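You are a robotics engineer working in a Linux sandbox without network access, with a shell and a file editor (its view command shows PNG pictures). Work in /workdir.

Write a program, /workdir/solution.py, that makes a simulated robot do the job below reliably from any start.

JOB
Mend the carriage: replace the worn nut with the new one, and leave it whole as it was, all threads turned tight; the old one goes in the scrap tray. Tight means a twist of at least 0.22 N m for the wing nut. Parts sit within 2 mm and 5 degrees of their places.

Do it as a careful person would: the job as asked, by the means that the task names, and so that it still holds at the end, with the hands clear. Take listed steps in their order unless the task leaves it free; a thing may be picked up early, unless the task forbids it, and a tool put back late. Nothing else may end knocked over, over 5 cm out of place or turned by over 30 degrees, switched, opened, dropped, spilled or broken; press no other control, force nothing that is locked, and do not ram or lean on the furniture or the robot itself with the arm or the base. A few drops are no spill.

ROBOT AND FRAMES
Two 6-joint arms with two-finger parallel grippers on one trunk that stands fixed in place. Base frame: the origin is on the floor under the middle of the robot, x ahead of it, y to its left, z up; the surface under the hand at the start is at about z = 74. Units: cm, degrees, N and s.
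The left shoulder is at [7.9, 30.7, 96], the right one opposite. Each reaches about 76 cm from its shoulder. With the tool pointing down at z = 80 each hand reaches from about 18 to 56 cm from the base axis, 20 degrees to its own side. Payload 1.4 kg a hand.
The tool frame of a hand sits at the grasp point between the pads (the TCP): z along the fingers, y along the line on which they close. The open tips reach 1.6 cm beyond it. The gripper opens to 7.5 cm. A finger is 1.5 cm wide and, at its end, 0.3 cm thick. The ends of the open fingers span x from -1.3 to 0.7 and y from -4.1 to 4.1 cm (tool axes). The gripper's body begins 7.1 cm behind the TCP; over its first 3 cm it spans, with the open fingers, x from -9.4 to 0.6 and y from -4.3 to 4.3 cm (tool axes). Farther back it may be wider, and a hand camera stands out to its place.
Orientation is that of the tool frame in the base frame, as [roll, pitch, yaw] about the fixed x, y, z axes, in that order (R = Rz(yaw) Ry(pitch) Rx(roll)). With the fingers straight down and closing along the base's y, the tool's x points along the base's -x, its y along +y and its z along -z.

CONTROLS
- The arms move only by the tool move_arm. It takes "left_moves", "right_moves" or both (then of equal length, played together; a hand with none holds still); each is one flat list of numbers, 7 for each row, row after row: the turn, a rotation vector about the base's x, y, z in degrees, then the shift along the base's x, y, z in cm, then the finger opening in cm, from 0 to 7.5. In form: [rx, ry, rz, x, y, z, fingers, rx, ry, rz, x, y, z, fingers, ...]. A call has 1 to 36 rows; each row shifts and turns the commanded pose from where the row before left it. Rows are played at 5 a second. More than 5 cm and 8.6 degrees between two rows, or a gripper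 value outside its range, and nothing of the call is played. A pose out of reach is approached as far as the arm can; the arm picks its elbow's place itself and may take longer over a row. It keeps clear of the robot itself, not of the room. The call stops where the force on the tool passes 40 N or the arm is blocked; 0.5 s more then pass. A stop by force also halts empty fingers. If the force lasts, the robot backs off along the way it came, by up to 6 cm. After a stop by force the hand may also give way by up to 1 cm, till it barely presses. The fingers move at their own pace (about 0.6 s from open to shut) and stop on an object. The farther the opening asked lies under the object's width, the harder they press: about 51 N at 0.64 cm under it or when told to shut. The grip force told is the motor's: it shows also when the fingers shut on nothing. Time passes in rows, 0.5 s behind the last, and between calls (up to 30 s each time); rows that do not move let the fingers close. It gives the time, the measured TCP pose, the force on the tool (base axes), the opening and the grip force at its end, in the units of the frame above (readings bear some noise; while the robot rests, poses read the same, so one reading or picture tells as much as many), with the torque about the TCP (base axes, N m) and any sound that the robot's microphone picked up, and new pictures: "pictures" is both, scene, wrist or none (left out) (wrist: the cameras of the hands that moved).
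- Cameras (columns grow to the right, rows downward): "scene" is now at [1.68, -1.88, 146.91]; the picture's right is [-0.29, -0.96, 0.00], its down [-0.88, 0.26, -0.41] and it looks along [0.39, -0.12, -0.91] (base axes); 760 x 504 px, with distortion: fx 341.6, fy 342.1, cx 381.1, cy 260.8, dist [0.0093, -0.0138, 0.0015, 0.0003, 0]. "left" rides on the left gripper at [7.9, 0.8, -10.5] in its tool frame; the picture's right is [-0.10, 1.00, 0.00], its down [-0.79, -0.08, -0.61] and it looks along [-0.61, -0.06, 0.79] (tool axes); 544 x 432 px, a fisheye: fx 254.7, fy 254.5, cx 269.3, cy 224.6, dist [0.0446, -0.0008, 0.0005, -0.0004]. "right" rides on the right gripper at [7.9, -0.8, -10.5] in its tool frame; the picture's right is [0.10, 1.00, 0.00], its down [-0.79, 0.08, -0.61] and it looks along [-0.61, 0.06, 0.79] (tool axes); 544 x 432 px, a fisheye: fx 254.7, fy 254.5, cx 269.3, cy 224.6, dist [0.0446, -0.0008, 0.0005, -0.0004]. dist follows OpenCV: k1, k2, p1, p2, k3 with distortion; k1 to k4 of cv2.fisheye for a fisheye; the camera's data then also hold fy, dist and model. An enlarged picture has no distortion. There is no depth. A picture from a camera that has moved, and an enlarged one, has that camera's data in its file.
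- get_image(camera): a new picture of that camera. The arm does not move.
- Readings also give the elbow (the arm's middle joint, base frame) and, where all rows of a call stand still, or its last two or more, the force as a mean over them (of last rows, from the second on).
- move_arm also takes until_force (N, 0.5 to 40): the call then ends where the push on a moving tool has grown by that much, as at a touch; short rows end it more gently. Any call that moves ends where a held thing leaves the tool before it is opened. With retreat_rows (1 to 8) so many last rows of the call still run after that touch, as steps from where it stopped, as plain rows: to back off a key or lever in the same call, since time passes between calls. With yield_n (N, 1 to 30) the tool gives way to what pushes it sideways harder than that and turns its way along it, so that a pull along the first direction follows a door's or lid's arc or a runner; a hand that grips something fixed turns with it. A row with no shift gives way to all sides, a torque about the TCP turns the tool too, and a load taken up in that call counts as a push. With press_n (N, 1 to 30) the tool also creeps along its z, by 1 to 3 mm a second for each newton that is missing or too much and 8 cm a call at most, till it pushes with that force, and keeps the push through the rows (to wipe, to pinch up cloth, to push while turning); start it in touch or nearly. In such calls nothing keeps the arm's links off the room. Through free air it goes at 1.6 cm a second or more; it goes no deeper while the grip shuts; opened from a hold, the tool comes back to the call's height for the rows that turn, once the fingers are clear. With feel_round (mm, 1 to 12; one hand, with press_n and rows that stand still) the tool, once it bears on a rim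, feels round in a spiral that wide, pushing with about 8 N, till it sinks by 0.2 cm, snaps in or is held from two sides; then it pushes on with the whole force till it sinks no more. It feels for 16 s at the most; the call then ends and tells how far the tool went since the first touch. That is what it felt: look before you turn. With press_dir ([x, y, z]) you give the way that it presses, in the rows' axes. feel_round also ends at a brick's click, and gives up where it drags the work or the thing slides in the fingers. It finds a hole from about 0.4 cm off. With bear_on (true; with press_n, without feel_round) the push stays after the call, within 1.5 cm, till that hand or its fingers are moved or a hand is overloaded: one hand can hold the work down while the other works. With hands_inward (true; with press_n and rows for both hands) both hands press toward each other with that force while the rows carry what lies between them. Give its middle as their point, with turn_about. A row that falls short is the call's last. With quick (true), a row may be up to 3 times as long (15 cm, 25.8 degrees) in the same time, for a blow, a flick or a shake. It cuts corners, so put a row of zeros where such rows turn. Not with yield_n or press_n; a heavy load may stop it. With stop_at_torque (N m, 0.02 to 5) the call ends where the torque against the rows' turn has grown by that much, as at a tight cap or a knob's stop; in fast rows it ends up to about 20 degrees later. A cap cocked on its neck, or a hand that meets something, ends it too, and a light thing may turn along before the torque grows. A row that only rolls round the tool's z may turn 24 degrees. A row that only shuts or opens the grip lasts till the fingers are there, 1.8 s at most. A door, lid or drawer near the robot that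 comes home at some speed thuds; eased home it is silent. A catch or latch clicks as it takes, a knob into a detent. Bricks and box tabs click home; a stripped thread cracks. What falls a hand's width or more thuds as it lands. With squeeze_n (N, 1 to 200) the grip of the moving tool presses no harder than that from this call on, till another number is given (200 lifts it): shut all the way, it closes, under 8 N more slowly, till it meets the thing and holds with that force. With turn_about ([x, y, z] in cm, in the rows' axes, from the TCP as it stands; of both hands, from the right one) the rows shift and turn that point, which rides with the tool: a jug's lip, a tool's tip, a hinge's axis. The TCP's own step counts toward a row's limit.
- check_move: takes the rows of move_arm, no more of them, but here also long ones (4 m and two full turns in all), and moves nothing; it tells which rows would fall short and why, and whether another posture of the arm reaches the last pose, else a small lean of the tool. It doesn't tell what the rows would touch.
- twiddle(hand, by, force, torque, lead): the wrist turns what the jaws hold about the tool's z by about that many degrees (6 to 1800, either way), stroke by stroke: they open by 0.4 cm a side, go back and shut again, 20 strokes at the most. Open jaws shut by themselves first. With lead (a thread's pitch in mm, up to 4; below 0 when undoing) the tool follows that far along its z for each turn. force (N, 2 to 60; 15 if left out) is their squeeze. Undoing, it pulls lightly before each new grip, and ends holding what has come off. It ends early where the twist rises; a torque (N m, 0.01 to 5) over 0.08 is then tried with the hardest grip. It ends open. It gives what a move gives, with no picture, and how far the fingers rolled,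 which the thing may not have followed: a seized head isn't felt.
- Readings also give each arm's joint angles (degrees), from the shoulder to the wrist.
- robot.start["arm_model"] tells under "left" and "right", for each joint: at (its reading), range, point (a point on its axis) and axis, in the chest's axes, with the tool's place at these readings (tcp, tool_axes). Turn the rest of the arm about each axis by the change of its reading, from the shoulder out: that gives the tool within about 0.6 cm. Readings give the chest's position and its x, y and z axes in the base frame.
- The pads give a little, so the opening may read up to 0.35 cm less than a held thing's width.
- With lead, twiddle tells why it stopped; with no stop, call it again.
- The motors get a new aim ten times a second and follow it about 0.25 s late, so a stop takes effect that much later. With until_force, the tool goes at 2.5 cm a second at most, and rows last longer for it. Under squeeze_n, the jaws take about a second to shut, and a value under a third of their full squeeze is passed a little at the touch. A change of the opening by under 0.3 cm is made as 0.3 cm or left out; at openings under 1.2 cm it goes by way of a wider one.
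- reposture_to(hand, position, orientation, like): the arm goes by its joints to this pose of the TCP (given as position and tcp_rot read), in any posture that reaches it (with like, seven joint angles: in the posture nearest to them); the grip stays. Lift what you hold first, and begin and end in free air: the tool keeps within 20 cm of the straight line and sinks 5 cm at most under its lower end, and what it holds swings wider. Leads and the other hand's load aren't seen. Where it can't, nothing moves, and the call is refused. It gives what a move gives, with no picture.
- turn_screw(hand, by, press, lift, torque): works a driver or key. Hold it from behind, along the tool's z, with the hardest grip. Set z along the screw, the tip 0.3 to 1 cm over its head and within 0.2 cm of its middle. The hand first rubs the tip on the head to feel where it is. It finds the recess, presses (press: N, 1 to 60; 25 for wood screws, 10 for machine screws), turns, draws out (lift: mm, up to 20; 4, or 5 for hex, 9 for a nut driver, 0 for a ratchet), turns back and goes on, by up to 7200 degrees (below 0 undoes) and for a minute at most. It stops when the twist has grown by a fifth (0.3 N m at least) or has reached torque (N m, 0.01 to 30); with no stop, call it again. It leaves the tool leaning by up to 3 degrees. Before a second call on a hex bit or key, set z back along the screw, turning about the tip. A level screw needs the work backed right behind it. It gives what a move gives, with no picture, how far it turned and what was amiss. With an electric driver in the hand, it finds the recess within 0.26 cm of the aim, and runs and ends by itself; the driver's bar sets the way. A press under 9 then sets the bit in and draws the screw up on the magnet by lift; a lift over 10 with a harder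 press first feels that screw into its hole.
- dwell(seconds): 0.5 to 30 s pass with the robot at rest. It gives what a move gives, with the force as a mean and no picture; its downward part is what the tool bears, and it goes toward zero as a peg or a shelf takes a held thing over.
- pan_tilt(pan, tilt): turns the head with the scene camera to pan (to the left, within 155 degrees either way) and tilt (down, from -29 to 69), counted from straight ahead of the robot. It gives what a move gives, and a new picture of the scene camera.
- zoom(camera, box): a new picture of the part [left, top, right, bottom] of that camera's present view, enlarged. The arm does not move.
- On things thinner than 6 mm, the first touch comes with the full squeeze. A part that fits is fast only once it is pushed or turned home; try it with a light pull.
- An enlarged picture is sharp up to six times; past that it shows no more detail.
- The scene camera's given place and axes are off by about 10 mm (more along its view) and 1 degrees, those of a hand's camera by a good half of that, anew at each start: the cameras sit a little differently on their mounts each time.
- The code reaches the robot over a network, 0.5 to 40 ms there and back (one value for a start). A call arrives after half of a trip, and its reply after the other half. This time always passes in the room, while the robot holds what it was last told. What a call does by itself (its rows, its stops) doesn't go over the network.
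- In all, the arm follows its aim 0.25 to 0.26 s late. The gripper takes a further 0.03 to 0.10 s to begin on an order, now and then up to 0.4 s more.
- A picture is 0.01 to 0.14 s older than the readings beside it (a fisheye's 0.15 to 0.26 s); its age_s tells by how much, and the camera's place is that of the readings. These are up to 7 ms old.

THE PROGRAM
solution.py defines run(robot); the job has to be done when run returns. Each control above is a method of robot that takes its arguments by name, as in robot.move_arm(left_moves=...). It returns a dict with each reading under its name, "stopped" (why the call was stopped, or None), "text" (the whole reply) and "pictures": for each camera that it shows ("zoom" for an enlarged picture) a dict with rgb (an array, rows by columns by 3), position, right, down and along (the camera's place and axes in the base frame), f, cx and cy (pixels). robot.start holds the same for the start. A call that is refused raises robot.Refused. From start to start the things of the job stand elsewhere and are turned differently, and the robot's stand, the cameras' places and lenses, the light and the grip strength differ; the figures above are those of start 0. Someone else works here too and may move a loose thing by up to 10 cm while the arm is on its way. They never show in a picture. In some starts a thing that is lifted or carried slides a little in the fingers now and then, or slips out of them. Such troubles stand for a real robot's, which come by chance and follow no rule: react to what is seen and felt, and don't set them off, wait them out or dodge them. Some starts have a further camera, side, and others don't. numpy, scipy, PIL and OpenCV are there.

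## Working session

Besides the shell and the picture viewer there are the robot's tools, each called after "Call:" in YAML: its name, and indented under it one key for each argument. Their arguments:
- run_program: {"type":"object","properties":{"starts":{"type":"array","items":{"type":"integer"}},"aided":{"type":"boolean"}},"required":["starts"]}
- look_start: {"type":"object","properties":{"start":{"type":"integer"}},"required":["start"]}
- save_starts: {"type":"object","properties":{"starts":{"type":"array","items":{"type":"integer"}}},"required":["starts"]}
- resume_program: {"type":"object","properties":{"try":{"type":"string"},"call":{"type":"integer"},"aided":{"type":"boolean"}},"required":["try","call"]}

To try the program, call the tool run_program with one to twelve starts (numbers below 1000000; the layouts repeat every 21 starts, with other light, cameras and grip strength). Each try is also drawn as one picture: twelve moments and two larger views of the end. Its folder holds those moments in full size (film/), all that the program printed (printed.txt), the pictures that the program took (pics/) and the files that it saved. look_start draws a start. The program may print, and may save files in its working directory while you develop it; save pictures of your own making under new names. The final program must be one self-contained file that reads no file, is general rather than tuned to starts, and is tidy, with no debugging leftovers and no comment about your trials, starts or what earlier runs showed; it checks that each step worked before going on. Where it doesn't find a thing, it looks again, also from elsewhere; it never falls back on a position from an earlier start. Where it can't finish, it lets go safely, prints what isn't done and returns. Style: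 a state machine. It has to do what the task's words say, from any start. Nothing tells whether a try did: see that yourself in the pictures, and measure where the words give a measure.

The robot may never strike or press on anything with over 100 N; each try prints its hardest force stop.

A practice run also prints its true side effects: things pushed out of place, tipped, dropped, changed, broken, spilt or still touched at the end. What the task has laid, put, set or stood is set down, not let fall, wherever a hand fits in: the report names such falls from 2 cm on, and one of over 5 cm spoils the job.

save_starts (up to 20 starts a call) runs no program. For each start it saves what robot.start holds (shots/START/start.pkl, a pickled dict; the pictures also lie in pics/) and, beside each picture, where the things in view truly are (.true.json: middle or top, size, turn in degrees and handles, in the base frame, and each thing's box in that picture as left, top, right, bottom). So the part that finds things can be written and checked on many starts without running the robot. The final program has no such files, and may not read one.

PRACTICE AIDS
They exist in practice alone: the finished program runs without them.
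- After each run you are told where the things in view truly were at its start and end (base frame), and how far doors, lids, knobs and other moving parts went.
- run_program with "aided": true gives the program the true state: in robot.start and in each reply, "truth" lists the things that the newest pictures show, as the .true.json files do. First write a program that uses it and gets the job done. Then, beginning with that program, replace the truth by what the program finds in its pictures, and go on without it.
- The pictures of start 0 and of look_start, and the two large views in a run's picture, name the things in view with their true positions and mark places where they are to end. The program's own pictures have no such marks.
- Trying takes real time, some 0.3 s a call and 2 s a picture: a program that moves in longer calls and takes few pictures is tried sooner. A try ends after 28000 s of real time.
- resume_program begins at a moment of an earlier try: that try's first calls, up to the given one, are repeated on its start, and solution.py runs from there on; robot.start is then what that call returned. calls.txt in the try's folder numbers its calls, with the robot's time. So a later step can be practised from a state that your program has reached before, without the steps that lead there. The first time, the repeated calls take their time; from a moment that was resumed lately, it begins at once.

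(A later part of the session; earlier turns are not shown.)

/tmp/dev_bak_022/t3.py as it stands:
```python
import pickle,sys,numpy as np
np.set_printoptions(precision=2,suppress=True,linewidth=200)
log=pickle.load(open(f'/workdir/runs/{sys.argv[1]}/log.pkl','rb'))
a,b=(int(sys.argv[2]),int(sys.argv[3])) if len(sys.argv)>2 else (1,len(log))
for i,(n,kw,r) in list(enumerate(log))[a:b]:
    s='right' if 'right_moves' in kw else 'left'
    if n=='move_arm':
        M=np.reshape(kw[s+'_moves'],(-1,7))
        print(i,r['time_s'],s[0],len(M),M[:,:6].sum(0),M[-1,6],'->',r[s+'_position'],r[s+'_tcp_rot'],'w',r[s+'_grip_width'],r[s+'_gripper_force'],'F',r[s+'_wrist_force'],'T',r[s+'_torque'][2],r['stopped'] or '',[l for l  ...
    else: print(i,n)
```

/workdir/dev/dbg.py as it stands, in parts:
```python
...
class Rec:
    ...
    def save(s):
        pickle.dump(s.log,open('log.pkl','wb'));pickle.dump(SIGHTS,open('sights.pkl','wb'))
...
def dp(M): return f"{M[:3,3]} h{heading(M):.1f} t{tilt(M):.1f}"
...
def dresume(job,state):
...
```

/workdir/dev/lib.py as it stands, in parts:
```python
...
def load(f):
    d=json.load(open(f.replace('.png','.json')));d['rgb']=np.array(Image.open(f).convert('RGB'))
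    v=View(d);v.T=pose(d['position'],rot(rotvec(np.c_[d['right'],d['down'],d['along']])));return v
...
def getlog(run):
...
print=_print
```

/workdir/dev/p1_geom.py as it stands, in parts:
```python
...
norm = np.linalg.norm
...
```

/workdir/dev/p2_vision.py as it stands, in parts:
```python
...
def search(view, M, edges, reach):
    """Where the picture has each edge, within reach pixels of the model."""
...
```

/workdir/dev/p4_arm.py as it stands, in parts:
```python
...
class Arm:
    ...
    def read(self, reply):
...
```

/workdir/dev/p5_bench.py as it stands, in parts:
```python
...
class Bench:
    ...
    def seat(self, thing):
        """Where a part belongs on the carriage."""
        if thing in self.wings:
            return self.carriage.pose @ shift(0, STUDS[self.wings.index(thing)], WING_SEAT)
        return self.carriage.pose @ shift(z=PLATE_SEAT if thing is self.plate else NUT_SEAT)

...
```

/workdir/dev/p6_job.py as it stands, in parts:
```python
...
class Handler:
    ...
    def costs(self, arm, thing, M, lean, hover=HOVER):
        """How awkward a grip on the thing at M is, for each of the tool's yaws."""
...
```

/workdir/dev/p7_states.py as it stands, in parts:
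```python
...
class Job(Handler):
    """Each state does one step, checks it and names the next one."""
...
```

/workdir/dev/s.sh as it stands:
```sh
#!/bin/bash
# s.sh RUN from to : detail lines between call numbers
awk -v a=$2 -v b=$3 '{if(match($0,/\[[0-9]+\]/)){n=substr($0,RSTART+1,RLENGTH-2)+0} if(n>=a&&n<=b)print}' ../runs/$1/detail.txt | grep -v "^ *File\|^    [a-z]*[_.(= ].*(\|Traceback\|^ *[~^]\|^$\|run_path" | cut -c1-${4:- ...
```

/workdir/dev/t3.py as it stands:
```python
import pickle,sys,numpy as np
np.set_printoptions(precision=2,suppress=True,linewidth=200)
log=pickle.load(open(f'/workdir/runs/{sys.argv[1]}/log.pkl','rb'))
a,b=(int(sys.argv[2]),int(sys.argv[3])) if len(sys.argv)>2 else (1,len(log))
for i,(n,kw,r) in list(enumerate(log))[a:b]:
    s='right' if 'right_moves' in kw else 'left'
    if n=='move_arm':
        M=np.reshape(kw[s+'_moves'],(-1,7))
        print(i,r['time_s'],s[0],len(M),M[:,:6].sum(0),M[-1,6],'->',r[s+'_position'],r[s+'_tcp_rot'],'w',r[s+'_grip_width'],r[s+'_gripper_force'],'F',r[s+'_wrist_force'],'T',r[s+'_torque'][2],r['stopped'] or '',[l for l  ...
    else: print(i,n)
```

```bash
cd /workdir/dev && ./s.sh 032_start195 0 60 | head -60; echo ----; ./s.sh 032_start198 345 375; python3 t3.py 032_start198 350 362; echo ---; ./s.sh 032_start194 290 315; python3 t3.py 032_start194 292 305
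```

```text
STATE find_carriage call 0 t 0.0 cpu 1
  [6] l carriage 155 0.86 [49.19 10.92 74.53] h-3.8 t3.8  []
  [7] l carriage 169 0.94 [49.15 10.93 74.51] h-3.6 t2.1  []
STATE calibrate_arms call 7 t 5.6 cpu 2
  [11] l carriage 164 0.98 off [ 0.2  -0.15  0.09  0.21  0.7   0.07]
  [21] r carriage 121 0.91 off [ 0.56  0.26  6.41 -1.14  1.49  0.32]
  [22] r carriage 134 0.99 off [ 0.53  0.3   6.28 -1.14  1.49  0.34]
STATE survey_table call 26 t 25.7 cpu 5
  [29] r carriage 141 0.99 off [-0.17  0.15 -0.21 -0.05 -0.29 -0.19]
  [31] r new nut 20 0.83 [12.28  1.92 -0.02] h148.5 t0.3  [([61.5, 14.6, 76.0], -122.0, 0)]
  [32] r scrap tray 111 0.96 [  2.9  -36.07  -0.4 ] h-3.1 t0.9  [([51.0, -24.0, 75.4], -93.0, 0)]
  [36] r new nut 112 1.00 [12.39  1.88  0.06] h146.6 t0.2  [([61.5, 14.6, 76.0], -122.0, 0)]
  [47] l carriage 140 1.00 off [ 0.38  0.24  0.25 -0.12  0.29 -0.25]
  [51] l carriage 84 1.00 off [ 0.23  0.48 -0.25 -0.27 -0.21 -0.  ]
STATE take_off_wing_nuts call 52 t 48.0 cpu 6
take_off_wing_nuts: a wing nut is out of reach
  TB __init__ < take_off_wing_nuts < run
  at call 52
STATE take_off_wing_nuts call 53 t 49.4 cpu 7
take_off_wing_nuts: a wing nut is out of reach
  TB __init__ < take_off_wing_nuts < run
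  at call 53
STATE take_off_wing_nuts call 54 t 50.6 cpu 7
take_off_wing_nuts: a wing nut is out of reach
  TB __init__ < take_off_wing_nuts < run
  at call 54
STATE take_off_wing_nuts call 55 t 51.7 cpu 8
take_off_wing_nuts: a wing nut is out of reach
  TB __init__ < take_off_wing_nuts < run
  at call 55
STOPPED
----
  [347] l keeper plate 106 0.96 [-13.41  15.51   1.29] h0.0 t0.1 held, slid [ 0.   -0.08  0.01  0.    0.   -0.  ] [([40.2, 32.3, 75.7], -90.0, 0)]
  [347] INSERT keeper plate [ 0.07  0.09  0.05 -0.02  0.08  1.29] lag [0.01 0.   0.17] F [-0.5, -1.4, -1.2] [([40.2, 32.3, 75.7], -90.0, 0)]
  [350] l keeper plate 106 0.96 [-13.38  15.48   0.34] h0.1 t0.2 held, slid [ 0.01  0.15 -0.   -0.   -0.   -0.  ] [([40.2, 32.3, 74.7], -90.0, 0)]
  [350] INSERT keeper plate [0.09 0.14 0.07 0.01 0.04 0.34] lag [0.01 0.05 0.21] F [-0.3, 0.3, -0.3] [([40.2, 32.3, 74.7], -90.0, 0)]
  [357] l keeper plate 107 0.97 [-13.28  15.38  -0.08] h0.1 t0.0 held, slid [ 0.14  0.02 -0.   -0.    0.    0.  ] [([40.3, 32.2, 74.4], -90.0, 0)]
   # 358 stops so far: 1, the hardest at 40 N
   # 358 stopped in row 1 (left hand): the force on the tool passed its limit at 40 N (the readings are from after the stop); the commanded pose is now the measured one
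take_off_plate: the left arm was stopped: stopped in row 1 (left hand): the force on the tool passed its limit at 40 N (the readings are from after the stop); the command
  TB send < grip < release < set_down < park < take_off_plate < run
  at call 358
   # 359 stops so far: 1, the hardest at 40 N
   # 360 stops so far: 1, the hardest at 40 N
STATE take_off_plate call 360 t 552.2 cpu 22
STATE scrap_worn_nut call 360 t 552.2 cpu 22
PLAN worn nut (9.05, 'right', 48, 45, '[ 58.61 -21.5   74.4 ] h-29.0 t0.0')
   # 361 stops so far: 1, the hardest at 40 N
   # 362 stops so far: 1, the hardest at 40 N
   # 363 stops so far: 1, the hardest at 40 N
  [366] l worn nut 47 0.77 [-0.04  0.04  3.22] h-0.1 t0.2  [([53.4, 17.1, 79.2], -90.0, 0)]
   # 367 stops so far: 1, the hardest at 40 N
  [370] l worn nut 53 0.85 [-0.03  0.03  3.21] h-4.9 t0.1  [([53.4, 17.1, 79.2], -90.0, 0)]
   # 371 stops so far: 1, the hardest at 40 N
   # 372 stops so far: 1, the hardest at 40 N
   # 373 stops so far: 1, the hardest at 40 N
   # 374 stops so far: 1, the hardest at 40 N
   # 375 stops so far: 1, the hardest at 40 N
   # 376 stops so far: 1, the hardest at 40 N
350 zoom
351 543.0 l 3 [-0.05 -0.09 -0.05 -0.   -0.03 -0.4 ] 0.0 -> [40.33, 32.53, 76.34] [175.3, 12.5, 90.8] w 4.85 59.4 F [0.3, -0.1, -0.7] T 0.01  []
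352 544.1 l 3 [ 0.13  0.15 -0.04 -0.04  0.01 -0.39] 0.0 -> [40.33, 32.48, 76.22] [175.3, 12.4, 90.8] w 4.85 60.1 F [-2.9, -0.8, 3.4] T 0.04  []
353 545.2 l 3 [ 0.07  0.15 -0.04 -0.05  0.04 -0.27] 0.0 -> [40.34, 32.55, 76.21] [175.3, 12.4, 90.9] w 4.85 59.7 F [-0.3, -0.3, 3.7] T -0.01  []
354 546.4 l 3 [ 0.07  0.15 -0.1  -0.05  0.   -0.26] 0.0 -> [40.36, 32.61, 76.12] [175.9, 12.3, 91.0] w 4.85 59.8 F [-0.9, 0.6, 6.6] T 0.11  []
355 547.5 l 3 [ 0.01 -0.2  -0.08 -0.06 -0.03 -0.19] 0.0 -> [40.36, 32.51, 76.17] [175.5, 12.4, 90.9] w 4.85 59.7 F [0.8, 0.1, 7.1] T -0.02  []
356 dwell
357 zoom
358 549.4 l 1 [0. 0. 0. 0. 0. 0.] 6.6 -> [40.47, 32.6, 76.07] [175.3, 12.4, 90.7] w 6.65 0.1 F [1.0, -0.4, 0.5] T -0.02 stopped in row 1 (left hand): the force on the tool passed its limit at 40 N (the readings are from after the stop); the commanded pose is now the measured one []
359 550.1 l 1 [0. 0. 0. 0. 0. 0.] 6.6 -> [40.47, 32.6, 76.06] [175.3, 12.4, 90.7] w 6.65 0.2 F [0.1, 0.3, 1.4] T 0.05  []
360 552.2 l 8 [ 0.   -0.    0.   -0.03  0.02  3.52] 6.6 -> [40.35, 32.63, 79.24] [175.5, 12.4, 90.6] w 6.65 0.1 F [0.5, 0.6, -0.2] T 0.0  []
361 555.0 l 4 [ 0.   -0.    0.   -0.    0.    0.52] 6.6 -> [40.29, 32.6, 79.65] [175.7, 12.4, 90.7] w 6.65 0.1 F [0.1, 0.5, -0.6] T 0.01  []
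---
  [292] l wing nut 77 0.74 [-0.16 16.56  0.73] h-106.7 t0.2 held, slid [ 0.03 -0.05 -0.11 -0.    0.   -0.  ] [([48.3, 18.6, 76.0], -16.0, 0)]
  [292] INSERT wing nut [ 0.22 -0.02 -0.1   0.    0.21  0.73] lag [-0.09  0.06  0.  ] F [0.2, 0.7, 0.2] [([48.3, 18.6, 76.0], -16.0, 0)]
  [301] l wing nut 72 0.73 [-0.35 16.65 -0.22] h-105.2 t0.5 held, slid [ 0.05  0.58  1.07 -0.01 -0.01  0.01] [([48.2, 18.6, 75.1], -16.0, 1)]
   # 302 stops so far: 1, the hardest at 40 N
   # 302 stopped in row 1 (left hand): the force on the tool passed its limit at 40 N (the readings are from after the stop); the commanded pose is now the measured one
take_off_wing_nuts: the left arm was stopped: stopped in row 1 (left hand): the force on the tool passed its limit at 40 N (the readings are from after the stop); the com
  TB send < grip < release < set_down < set_aside < take_off_wing_nuts < run
  at call 302
   # 303 stops so far: 1, the hardest at 40 N
   # 304 stops so far: 1, the hardest at 40 N
STATE take_off_wing_nuts call 304 t 493.8 cpu 21
STATE take_off_plate call 304 t 493.8 cpu 21
   # 305 stops so far: 1, the hardest at 40 N
   # 306 stops so far: 1, the hardest at 40 N
   # 307 stops so far: 1, the hardest at 40 N
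  [310] l keeper plate 129 0.97 [-0.01 -0.06  3.98] h-0.0 t0.2  [([48.5, 2.0, 78.4], -90.0, 0)]
   # 311 stops so far: 1, the hardest at 40 N
  [314] l keeper plate 123 0.96 [-0.   -0.06  3.98] h-0.0 t0.2  [([48.5, 2.0, 78.4], -90.0, 0)]
   # 315 stops so far: 1, the hardest at 40 N
   # 316 stops so far: 1, the hardest at 40 N
   # 317 stops so far: 1, the hardest at 40 N
   # 318 stops so far: 1, the hardest at 40 N
   # 319 stops so far: 1, the hardest at 40 N
   # 320 stops so far: 1, the hardest at 40 N
   # 321 stops so far: 1, the hardest at 40 N
   # 322 stops so far: 1, the hardest at 40 N
   # 323 stops so far: 1, the hardest at 40 N
   # 324 stops so far: 1, the hardest at 40 N
292 zoom
293 481.6 l 3 [ 0.05  0.13  0.06 -0.12  0.04 -0.4 ] 0.0 -> [48.04, 18.75, 76.36] [-179.5, 15.0, 166.2] w 1.57 52.9 F [2.7, -0.8, -0.2] T -0.01  []
294 482.7 l 3 [ 0.08  0.24  0.12 -0.13  0.1  -0.39] 0.0 -> [47.83, 18.92, 75.79] [-179.5, 15.0, 166.3] w 1.57 53.1 F [-0.5, 0.0, 0.6] T 0.0  []
295 483.9 l 3 [ 0.08  0.12  0.06 -0.01 -0.01 -0.29] 0.0 -> [47.79, 18.93, 75.6] [-179.4, 14.6, 166.3] w 1.57 53.3 F [-1.6, -0.9, 1.1] T 0.0  []
296 485.0 l 3 [ 0.08 -0.01  0.08  0.02 -0.01 -0.2 ] 0.0 -> [47.81, 18.98, 75.59] [-179.4, 14.6, 166.4] w 1.57 53.3 F [-0.7, 0.2, 2.1] T -0.01  []
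297 486.2 l 3 [ 0.08 -0.01  0.02  0.01 -0.04 -0.2 ] 0.0 -> [47.79, 18.89, 75.57] [-179.5, 14.6, 166.7] w 1.57 53.3 F [-2.0, 1.0, 4.1] T 0.0  []
298 487.3 l 3 [ 0.02  0.01 -0.18  0.02  0.01 -0.2 ] 0.0 -> [47.83, 18.91, 75.58] [-179.5, 14.5, 166.6] w 1.57 52.9 F [-2.4, 0.2, 3.3] T -0.01  []
299 488.5 l 3 [ 0.01 -0.05 -0.12 -0.   -0.   -0.2 ] 0.0 -> [47.84, 18.92, 75.58] [-179.5, 14.5, 166.7] w 1.57 53.2 F [-2.7, 0.5, 5.8] T 0.01  []
300 dwell
301 zoom
302 490.6 l 1 [0. 0. 0. 0. 0. 0.] 5.4 -> [47.79, 18.98, 75.46] [179.6, 14.4, 166.0] w 3.47 0.1 F [3.1, -1.3, -1.3] T -0.04 stopped in row 1 (left hand): the force on the tool passed its limit at 40 N (the readings are from after the stop); the commanded pose is now the measured one []
303 491.6 l 1 [0. 0. 0. 0. 0. 0.] 5.4 -> [47.86, 19.29, 75.46] [179.4, 14.3, 165.9] w 5.38 0.0 F [1.0, -0.5, 0.5] T -0.02  []
304 493.8 l 8 [-0.    0.   -0.    0.    0.01  3.5 ] 5.4 -> [47.79, 19.19, 78.48] [179.6, 14.1, 166.0] w 5.38 0.1 F [0.3, -0.3, -0.7] T -0.01  []
```

```bash
cd /workdir/dev && cat > t21.py <<'E'
exec(open('lib.py').read())
import sys
def restore(run,n):
    D=pickle.load(open(f'/workdir/runs/{run}/state_{n}.pkl','rb'))
    class R: start=D['start']
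    job=Job(R);R.D=D;DR[0]=R
    global RESUME;RESUME=1
    dresume(job,None);DR[0]=None
    return job
if __name__=='__main__':
    h=restore(sys.argv[1],int(sys.argv[2]));b=h.bench
    for t in b.things: print(t.name,t.lost,t.pose is not None and dp(t.pose))
    for w in b.wings:
        for arm,lean in product(h.arms,(18,24,30)):
            c=h.costs(arm,w,b.seat(w),lean,hover=1.8);print(arm.side,lean,''.join('.' if x>=10 else str(int(x)) for x in c))
    im=np.dstack([b.white*255,b.free*160,np.clip(b.leaflet*9,0,255)]).astype(np.uint8)[::-1,::-1]
    Image.fromarray(cv2.resize(im,None,fx=2,fy=2,interpolation=0)).save('/workdir/pics/m.png')
E
python3 t21.py 032_start195 52
```

```text
carriage False [49.15 10.93 74.  ] h-3.6 t0.0
scrap tray False [ 49.56 -25.37  74.  ] h-6.9 t0.0
keeper plate False [49.15 10.93 78.  ] h-3.6 t0.0
worn nut False [49.15 10.93 77.2 ] h-3.6 t0.0
new nut False [61.59 12.07 74.  ] h143.1 t0.0
wing nut False [48.75  4.54 78.8 ] h-3.6 t0.0
wing nut False [49.56 17.32 78.8 ] h-3.6 t0.0
left 18 .....................................
left 24 .....................................
left 30 .....................................
right 18 .....................................
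right 24 .....................................
right 30 .....................................
left 18 .....................................
left 24 .....................................
left 30 .....................................
right 18 .....................................
right 24 .....................................
right 30 .....................................
```

View /workdir/pics/m.png

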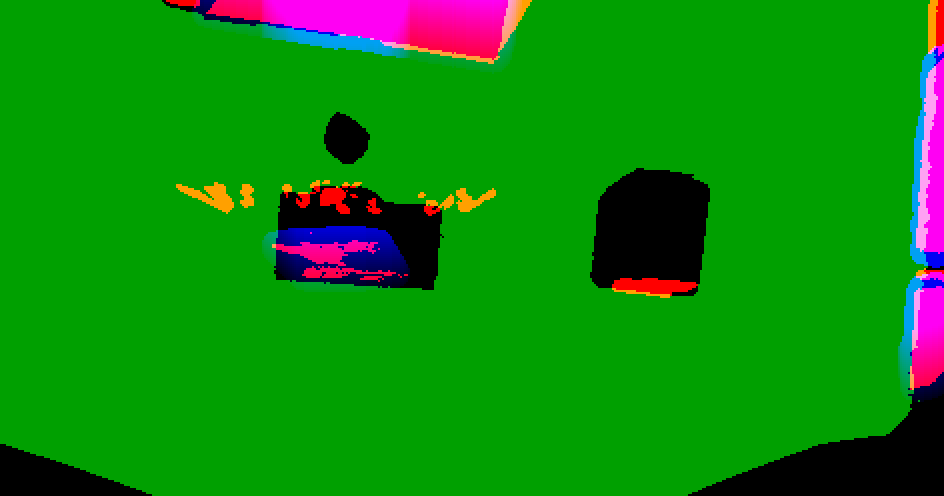

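```bash
cd /workdir/runs && ls 030_start106; for d in 02[5-9]_* 03*; do grep -H "slipped out\|left the tool" $d/printed.txt 2>/dev/null | grep -v "^.*#" | cut -c1-140; done | grep -v "recover:" | awk -F: '{print $1, $2, $3,$4}' | sed 's/printed.txt//;s/the .* arm was stopped//' | cut -c1-110; ls -d 02[5-9]_* 03* | wc -l
```

```text
calls.txt
detail.txt
film
film.png
log.pkl
pics
printed.txt
sights.pkl
solution.py
state_0.pkl
state_64.pkl
025_start1/ take_off_plate    stopped in row 3 (right hand)
025_start17/ take_off_wing_nuts    stopped in row 6 (left hand)
025_start17/ take_off_wing_nuts    stopped in row 12 (left hand)
025_start17/ take_off_wing_nuts    stopped in row 13 (left hand)
025_start17/ take_off_wing_nuts    stopped in row 12 (left hand)
025_start17/ <run_path>.Setback    stopped in row 12 (left hand)
026_start17/ take_off_wing_nuts    stopped in row 1 (left hand)
030_start107/ put_on_plate    stopped in row 11 (right hand)
030_start117/ seat_new_nut    stopped in row 8 (left hand)
030_start118/ take_off_wing_nuts    stopped in row 6 (left hand)
030_start17/ seat_new_nut    stopped in row 11 (left hand)
031_start135/ take_off_plate    stopped in row 10 (left hand)
032_start189/ take_off_plate    stopped in row 3 (right hand)
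032_start204/ seat_new_nut    stopped in row 9 (left hand)
032_start204/ seat_new_nut    stopped in row 10 (left hand)
55
```

```bash
cd /workdir/dev && cat ../runs/030_start106/printed.txt | head -20; ./s.sh 030_start106 165 200 | head -40; echo; cat ../runs/030_start118/printed.txt | head; ./s.sh 030_start118 250 285 | head -40; ls ../runs/031_start114/*.pkl; cat ../runs/031_start114/printed.txt
```

```text
take_off_wing_nuts: the wing nut does not stand where it was put
  at call 178
take_off_wing_nuts: the wing nut was not found
  at call 274
take_off_wing_nuts: the wing nut was not found
  at call 370
take_off_wing_nuts: the wing nut was not found
  at call 467
STOPPED
  [167] r wing nut 78 0.92 [  0.16 -16.23   1.98] h-166.4 t0.2 held, slid [ 0.08 -0.25 -0.33 -0.03 -0.   -0.03] [([48.6, -24.1, 77.2], -76.0, 1)]
  [172] r wing nut 4 0.06 [  0.44 -16.34   0.21] h-166.3 t0.1 held, slid [-0.1   0.03 -0.01 -0.41 -0.01  0.63] [([48.2, -24.6, 78.2], 114.0, 127)]
  [173] r wing nut 6 0.10 [  0.57 -16.18   0.23] h-168.5 t20.5 held, slid [-2.09 20.52 -2.23 -0.58 -0.13  0.66] [([48.2, -24.6, 78.2], 114.0, 127)]
  [177] r wing nut 30 0.28 [  0.56 -15.98  -0.02] h-156.6 t0.6  [([48.1, -24.2, 75.1], 103.0, 180)]
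  [178] r wing nut 34 0.32 [  0.58 -15.98  -0.06] h-157.1 t0.4  [([48.1, -24.2, 75.1], 103.0, 180)]
take_off_wing_nuts: the wing nut does not stand where it was put
  TB set_down < set_aside < take_off_wing_nuts < run
  at call 178
  [184] r wing nut 19 0.19 [ 0.   -6.4   5.09] h124.3 t0.2  [([48.5, -1.6, 79.9], -90.0, 0)]
  [184] r wing nut 22 0.22 [-0.08 -6.22  5.04] h139.6 t0.2  [([48.5, -1.6, 79.9], -90.0, 0)]
  [186] r wing nut 40 0.42 [ -0.15 -16.21   0.59] h49.5 t0.1  [([48.1, -24.2, 75.1], 103.0, 180)]
  [187] r wing nut 9 0.19 [-0.15 -8.11  1.36] h-1.9 t0.6  [([48.1, -24.2, 75.1], 103.0, 180)]
  [191] r wing nut 22 0.24 [-0.01 -6.4   5.65] h-0.6 t0.2  [([48.5, -1.6, 79.9], -90.0, 0)]
  [191] r wing nut 21 0.21 [ 0.1  -6.25  4.85] h147.3 t0.0  [([48.5, -1.6, 79.9], -90.0, 0)]
  [193] r wing nut 44 0.47 [ -0.23 -15.99   0.63] h148.3 t1.1  [([48.1, -24.2, 75.1], 103.0, 180)]
  [194] r wing nut 39 0.42 [-4.64 -9.8   1.17] h12.4 t4.0  [([48.1, -24.2, 75.1], 103.0, 180)]
  [198] r wing nut 19 0.20 [ 0.   -6.41  5.71] h98.2 t0.5  [([48.5, -1.6, 79.9], -90.0, 0)]
  [198] r wing nut 21 0.22 [-0.08 -6.5   5.82] h89.4 t0.3  [([48.5, -1.6, 79.9], -90.0, 0)]
  [200] r wing nut 47 0.51 [ -0.18 -16.4    0.62] h36.3 t0.9  [([48.1, -24.2, 75.1], 103.0, 180)]

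take_off_wing_nuts: the left arm was stopped: stopped in row 6 (left hand): the held thing left the tool; the commanded pose is now the measured one
  at call 263
recover: the wing nut slipped out of the fingers
take_off_wing_nuts: the wing nut was not found
  at call 349
take_off_wing_nuts: the wing nut was not found
  at call 432
take_off_wing_nuts: the wing nut was not found
  at call 520
STOPPED
    [253] tug 0.25 F [-1.5, 1.1, -6.5]
  [258] l wing nut 100 0.98 [0.03 6.39 5.44] h61.7 t1.0  [([48.5, 8.4, 80.6], 151.0, 0)]
    grip yaw -121 tips w 3.72 h 0.637 lag [0.   0.   0.75] t 434.1
   # 263 stopped in row 6 (left hand): the held thing left the tool; the commanded pose is now the measured one
take_off_wing_nuts: the left arm was stopped: stopped in row 6 (left hand): the held thing left the tool; the commanded pose is now the measured one
  TB send < follow < glide < lift < comes_off < undo < take_off_wing_nuts < run
  at call 263
recover: the wing nut slipped out of the fingers
  [269] l wing nut 29 0.30 [0.   6.39 5.23] h137.4 t0.1  [([48.3, 9.7, 80.2], -59.0, 53)]
  [269] l wing nut 29 0.31 [0.16 6.56 5.  ] h130.7 t0.2  [([48.3, 9.7, 80.2], -59.0, 53)]
  [271] l wing nut 9 0.56 [3.05 6.78 1.39] h110.9 t0.7  [([48.3, 9.7, 80.2], -59.0, 53)]
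  [272] l wing nut 19 0.31 [0.36 1.89 5.2 ] h6.8 t2.6  [([48.3, 9.7, 80.2], -59.0, 53)]
  [276] l wing nut 24 0.26 [-0.01  6.39  5.07] h20.6 t0.6  [([48.3, 9.7, 80.2], -59.0, 53)]
  [276] l wing nut 37 0.39 [0.16 6.57 4.76] h21.8 t0.2  [([48.3, 9.7, 80.2], -59.0, 53)]
  [278] l wing nut 12 1.00 [2.54 4.68 1.29] h73.1 t1.5  [([48.3, 9.7, 80.2], -59.0, 53)]
  [279] l wing nut 46 0.53 [0.61 6.92 4.89] h-0.3 t2.1  [([48.3, 9.7, 80.2], -59.0, 53)]
  [283] l wing nut 43 0.45 [-0.02  6.43  5.37] h134.7 t0.4  [([48.3, 9.7, 80.2], -59.0, 53)]
  [283] l wing nut 43 0.45 [-0.15  6.38  5.52] h134.6 t0.6  [([48.3, 9.7, 80.2], -59.0, 53)]
  [285] l wing nut 3 0.03 [-20.75  19.66  -0.01] h62.7 t0.0  [([48.3, 9.7, 80.2], -59.0, 53)]
../runs/031_start114/log.pkl
../runs/031_start114/sights.pkl
../runs/031_start114/state_0.pkl
../runs/031_start114/state_345.pkl
../runs/031_start114/state_385.pkl
../runs/031_start114/state_40.pkl
../runs/031_start114/state_461.pkl
../runs/031_start114/state_512.pkl
../runs/031_start114/state_567.pkl
../runs/031_start114/state_625.pkl
../runs/031_start114/state_64.pkl
../runs/031_start114/state_7.pkl
put_on_wing_nuts: the wing nut is not seen in the fingers
  at call 800
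recover: the wing nut did not come up with the hand
put_on_wing_nuts: the wing nut was not found
  at call 908
put_on_wing_nuts: the wing nut was not found
  at call 1008
put_on_wing_nuts: the wing nut was not found
  at call 1107
STOPPED
```

```bash
cd /workdir/dev && cat t1.py; ./s.sh 032_start204 500 560 | head -50; python3 t1.py 032_start204 513 516 517 518 540 542
```

```text
exec(open('lib.py').read())
import sys
log=getlog(sys.argv[1]);ns=[int(a) for a in sys.argv[2:]]
ims=[]
for n in ns:
    p=list(log[n][2]['pictures'].values())[0];im=pic(p)['rgb'].copy();cv2.putText(im,str(n),(5,20),0,.7,(255,255,0),2);ims.append(im)
sheet(ims,3)
  [505] l new nut 61 0.85 [-14.02  14.66   0.74] h58.0 t0.7 held, slid [-0.33 -0.08 -0.53 -0.    0.   -0.  ] [([39.5, 21.8, 76.7], 148.0, 1)]
   # 508 stopped in row 9 (left hand): the held thing left the tool; the commanded pose is now the measured one
seat_new_nut: the left arm was stopped: stopped in row 9 (left hand): the held thing left the tool; the commanded pose is now the measured one
  TB send < follow < skim < travel < bring < insert < put_on_seat < seat_new_nut < run
  at call 508
recover: the new nut slipped out of the fingers
  [515] l new nut 88 0.86 [-18.26  11.31  -0.02] h44.6 t0.3  [([35.2, 18.3, 76.0], 135.0, 0)]
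STATE seat_new_nut call 515 t 716.7 cpu 30
PLAN new nut (5.26, 'left', 24, 15, '[53.64  6.84 77.2 ] h-2.8 t0.0')
  [519] l new nut 105 0.97 [-18.32  11.23  -0.03] h44.9 t0.2  [([35.2, 18.3, 76.0], 135.0, 0)]
  [522] l new nut 104 0.95 [-18.3   11.31   0.02] h44.9 t0.2  [([35.2, 18.3, 76.0], 135.0, 0)]
  [531] l new nut 66 0.90 [-18.8   11.49   0.69] h44.7 t0.9 held, slid [ 0.29 -0.16 -0.2  -0.05  0.05 -0.  ] [([34.8, 18.5, 76.7], 135.0, 1)]
   # 534 stopped in row 10 (left hand): the held thing left the tool; the commanded pose is now the measured one
seat_new_nut: the left arm was stopped: stopped in row 10 (left hand): the held thing left the tool; the commanded pose is now the measured one
  TB send < follow < skim < travel < bring < insert < put_on_seat < seat_new_nut < run
  at call 534
recover: the new nut slipped out of the fingers
  [541] l new nut 86 0.83 [-20.95   7.75   0.02] h24.4 t0.2  [([32.5, 14.7, 76.0], 114.0, 0)]
STATE seat_new_nut call 541 t 746.3 cpu 32
PLAN new nut (5.09, 'left', 24, -8, '[53.64  6.84 77.2 ] h-2.8 t0.0')
  [544] l new nut 106 0.98 [-21.02   7.68  -0.01] h24.6 t0.0  [([32.5, 14.7, 76.0], 114.0, 0)]
  [547] l new nut 104 0.96 [-21.1    7.69  -0.02] h24.8 t0.1  [([32.5, 14.7, 76.0], 114.0, 0)]
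  [555] l new nut 62 0.84 [-21.26   7.79   0.87] h24.4 t0.4 held, slid [-0.44 -0.01 -0.48 -0.01 -0.02  0.05] [([32.3, 14.8, 76.8], 114.0, 0)]Traceback (most recent call last):
  File "/workdir/dev/t1.py", line 6, in <module>
    p=list(log[n][2]['pictures'].values())[0];im=pic(p)['rgb'].copy();cv2.putText(im,str(n),(5,20),0,.7,(255,255,0),2);ims.append(im)
      ~~~~~~~~~~~~~~~~~~~~~~~~~~~~~~~~~~~~^^^
IndexError: list index out of range
```

```bash
cd /workdir/dev && python3 - <<'E'
exec(open('lib.py').read())
log=getlog('032_start204')
ns=[n for n in range(500,640) if log[n][2]['pictures']]
print([(n,log[n][0]) for n in ns])
E
python3 t1.py 032_start204 506 514 515 540 610 613 2>&1 | tail -1
```

```text
[(505, 'zoom'), (506, 'get_image'), (513, 'zoom'), (514, 'get_image'), (515, 'zoom'), (519, 'zoom'), (522, 'zoom'), (531, 'zoom'), (532, 'get_image'), (539, 'zoom'), (540, 'get_image'), (541, 'zoom'), (544, 'zoom'), (547, 'zoom'), (555, 'zoom'), (556, 'get_image'), (560, 'zoom'), (561, 'zoom'), (562, 'zoom'), (565, 'zoom'), (566, 'zoom'), (571, 'zoom'), (572, 'zoom'), (582, 'zoom'), (583, 'zoom'), (589, 'zoom'), (590, 'zoom'), (594, 'zoom'), (595, 'zoom'), (598, 'zoom'), (609, 'zoom'), (610, 'get_image'), (614, 'zoom'), (618, 'zoom'), (619, 'zoom'), (620, 'get_image'), (621, 'zoom'), (623, 'get_image'), (627, 'zoom'), (630, 'zoom'), (638, 'zoom')]
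IndexError: list index out of range
```

```bash
cd /workdir/dev && python3 t1.py 032_start204 506 514 515 610 620 621
```

```text
(no output)
```

View /workdir/pics/m.png

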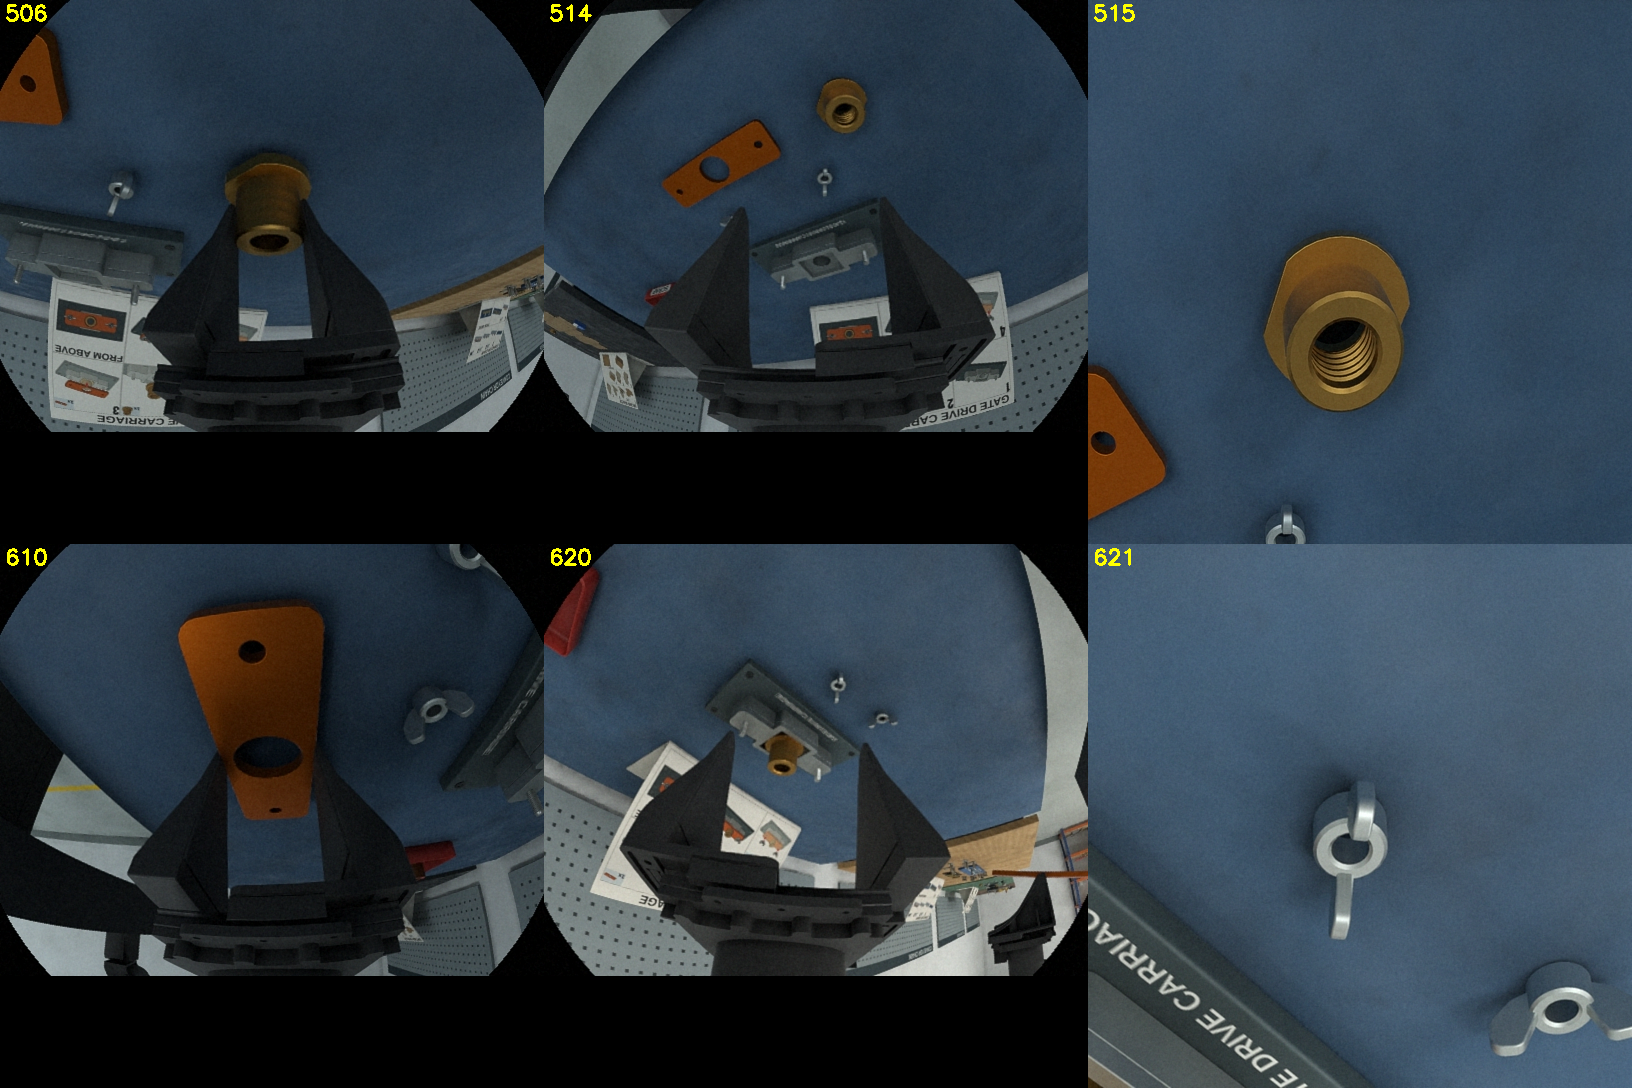

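```bash
cd /workdir/dev && cat > t22.py <<'E'
exec(open('lib.py').read())
import re
for run in ['025_start1','030_start107','030_start117','030_start17','031_start135','032_start189','032_start204']:
    log=pickle.load(open(f'/workdir/runs/{run}/log.pkl','rb'))
    for n,(name,kw,r) in enumerate(log):
        if r.get('stopped') and 'left the tool' in r['stopped']:
            side='left' if 'left_moves' in kw else 'right'
            rows=np.array(kw[side+'_moves']).reshape(-1,7);k=int(re.search(r'row (\d+)',r['stopped']).group(1))
            m=n-1
            while not (log[m][0]=='move_arm' and side+'_moves' in log[m][1] and log[m-1][2][side+'_grip_width']>log[m][2][side+'_grip_width']+1): m-=1
            p0=np.array(log[m][2][side+'_position']);p1=np.array(r[side+'_position'])
            print(run,n,'row',k,'of',len(rows),'grip at',m,'dt',round(r['time_s']-log[m][2]['time_s'],1),'moved',p1-p0,round(norm(p1-p0),1),'w',log[n-1][2][side+'_grip_width'],r[side+'_grip_width'],'speed',norm(rows[k-1,3:6])*5)
            for j in range(n-1,n+12):
                T=[(t['name'],t['centre'],t['tilt']) for t in (log[j][2].get('truth') or []) if 'centre' in t and t['name'] in('new nut','keeper plate')]
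                if T and j in(n-1,) : print('    before',T)
                if T and j>n+3: print('    after',T);break
E
python3 t22.py
```

```text
025_start1 352 row 3 of 3 grip at 349 dt 4.4 moved [-0.02 -0.09  2.25] 2.3 w 4.85 3.53 speed 1.3354398630540343
    before [('new nut', [50.1, 30.9, 76.0], 0), ('keeper plate', [48.4, -8.1, 79.3], 0)]
    after [('new nut', [50.1, 30.9, 76.0], 0), ('keeper plate', [48.4, -8.0, 78.4], 0)]Traceback (most recent call last):
  File "/workdir/dev/t22.py", line 10, in <module>
    while not (log[m][0]=='move_arm' and side+'_moves' in log[m][1] and log[m-1][2][side+'_grip_width']>log[m][2][side+'_grip_width']+1): m-=1
                                                                        ~~~~~~~~~~~^^^^^^^^^^^^^^^^^^^^
KeyError: 'right_grip_width'
```

```bash
cd /workdir/dev && python3 - <<'E'
s=open('t22.py').read()
s=s.replace("""            while not (log[m][0]=='move_arm' and side+'_moves' in log[m][1] and log[m-1][2][side+'_grip_width']>log[m][2][side+'_grip_width']+1): m-=1
""","""            while 'squeeze_n' not in log[m][1]: m-=1
""").replace("log[n-1][2][side+'_grip_width'],","")
open('t22.py','w').write(s)
E
python3 t22.py
```

```text
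025_start1 352 row 3 of 3 grip at 349 dt 4.4 moved [-0.02 -0.09  2.25] 2.3 w 3.53 speed 1.3354398630540343
    before [('new nut', [50.1, 30.9, 76.0], 0), ('keeper plate', [48.4, -8.1, 79.3], 0)]
    after [('new nut', [50.1, 30.9, 76.0], 0), ('keeper plate', [48.4, -8.0, 78.4], 0)]
030_start107 497 row 11 of 11 grip at 488 dt 11.0 moved [12.5  -6.29  9.8 ] 17.1 w 0.0 speed 3.488710395714577
    before [('new nut', [48.5, -3.1, 79.2], 0), ('keeper plate', [36.4, 3.5, 77.6], 1)]
    after [('new nut', [48.5, -3.1, 79.2], 0), ('keeper plate', [38.8, -2.9, 74.4], 180)]
030_start117 400 row 8 of 18 grip at 393 dt 7.7 moved [ 4.78 -4.03  3.35] 7.1 w 0.0 speed 7.3959387641853835
    before [('new nut', [27.9, 20.0, 77.3], 0), ('keeper plate', [37.4, 12.2, 74.4], 0)]
    after [('new nut', [30.2, 17.8, 76.0], 0), ('keeper plate', [37.4, 12.2, 74.4], 0)]
030_start17 528 row 11 of 18 grip at 518 dt 11.4 moved [ -8.07 -12.12   5.46] 15.6 w 0.0 speed 7.147307232855564
    before [('new nut', [52.6, 32.7, 77.0], 1), ('keeper plate', [35.4, 6.5, 74.4], 0)]
    after [('new nut', [43.0, 20.3, 76.0], 0), ('keeper plate', [35.4, 6.5, 74.4], 0)]
031_start135 378 row 10 of 17 grip at 367 dt 12.3 moved [-11.72   7.79   1.88] 14.2 w 0.0 speed 7.0308275949956025
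    before [('new nut', [40.8, 19.6, 76.0], 0), ('keeper plate', [53.5, 17.0, 83.1], 0)]
    after [('new nut', [40.7, 19.5, 76.0], 0), ('keeper plate', [44.5, 22.6, 74.9], 11)]
032_start189 325 row 3 of 3 grip at 321 dt 4.7 moved [-0.04 -0.03  2.69] 2.7 w 3.54 speed 1.3321833561346355
    before [('new nut', [62.6, -0.2, 76.0], 0), ('keeper plate', [48.5, -8.0, 79.8], 0)]
    after [('new nut', [62.6, -0.2, 76.0], 0), ('keeper plate', [48.5, -8.0, 78.4], 0)]
032_start204 508 row 9 of 21 grip at 500 dt 8.8 moved [-2.84 -6.85  4.54] 8.7 w 0.0 speed 5.686930858305863
    before [('new nut', [39.6, 21.8, 77.3], 1), ('keeper plate', [35.2, 2.3, 74.4], 0)]
    after [('new nut', [35.2, 18.3, 76.0], 0), ('keeper plate', [35.2, 2.3, 74.4], 0)]
032_start204 534 row 10 of 22 grip at 526 dt 8.9 moved [ 0.01 -6.07  3.86] 7.2 w 0.0 speed 6.6065282889226
    before [('new nut', [34.8, 18.5, 77.4], 1), ('keeper plate', [35.2, 2.3, 74.4], 0)]
    after [('new nut', [32.5, 14.7, 76.0], 0), ('keeper plate', [35.2, 2.3, 74.4], 0)]
```

```bash
cd /workdir/dev && mkdir -p bak/032 && cp p*.py bak/032/ && grep -n "shape\.\(opening\|grip_\)\|any_heading\|\.grasp(" p*.py
```

```text
p5_bench.py:59:        middle, square = carry(offset, (0, 0, self.shape.grip_height)), np.zeros(3)
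p5_bench.py:60:        if self.shape.grip_yaw is not None:
p5_bench.py:61:            across = (offset @ turn(z=self.shape.grip_yaw))[:3, 1]
p5_bench.py:72:        height = self.shape.grip_height - deeper + .5 * np.sin(np.radians(lean))
p6_job.py:76:        poses = [thing.grasp(M, yaw, lean) for yaw in YAWS]
p6_job.py:77:        X = np.array([carry(H, hand_points(thing.shape.opening)) for H in poses])
p6_job.py:93:    def best_put(self, costs, M, yaw, goal, any_heading):
p6_job.py:96:        turns = YAWS - yaw if any_heading else needed + np.array([-180, 0, 180])
p6_job.py:100:    def plan(self, thing, goal, any_heading):
p6_job.py:104:        if thing.shape.grip_yaw is not None:
p6_job.py:105:            yaws = wrap(heading(M) + thing.shape.grip_yaw, 180) + np.array([-180, 0, 180])
p6_job.py:115:                    put, end = self.best_put(puts, M, yaw, goal, any_heading)
p6_job.py:188:            turned = 0 if thing.shape.grip_yaw is None else heading(inv(start) @ thing.pose)
p6_job.py:189:            return thing.grasp(thing.pose, plan.yaw + turned, plan.lean)
p6_job.py:197:        self.travel(arm, shift(z=HOVER) @ grasp(), thing.shape.opening)
p6_job.py:204:            if self.close_on(arm, thing.shape.grip_width):
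p6_job.py:207:            higher += .15 * (arm.width > thing.shape.grip_width)
p6_job.py:208:            arm.grip(thing.shape.opening)
p6_job.py:240:        arm.grip(thing.shape.opening)
p6_job.py:332:    def fetch(self, thing, goal, any_heading):
p6_job.py:335:            plan = self.plan(thing, goal, any_heading)
p7_states.py:42:        return [self.wing.grasp(M, yaw, self.lean, -.35 * self.by_tips) for yaw in yaws]
p7_states.py:55:        self.handler.travel(self.arm, shift(z=HOVER) @ self.poses(self.yaw, 1)[0], self.wing.shape.opening)
p7_states.py:83:            if self.handler.close_on(arm, WING_SPAN if self.by_tips else wing.shape.grip_width, squeeze):
p7_states.py:87:            arm.grip(wing.shape.opening)
p7_states.py:130:            arm.grip(self.wing.shape.opening)
p7_states.py:153:            arm.grip(wing.shape.opening)
```

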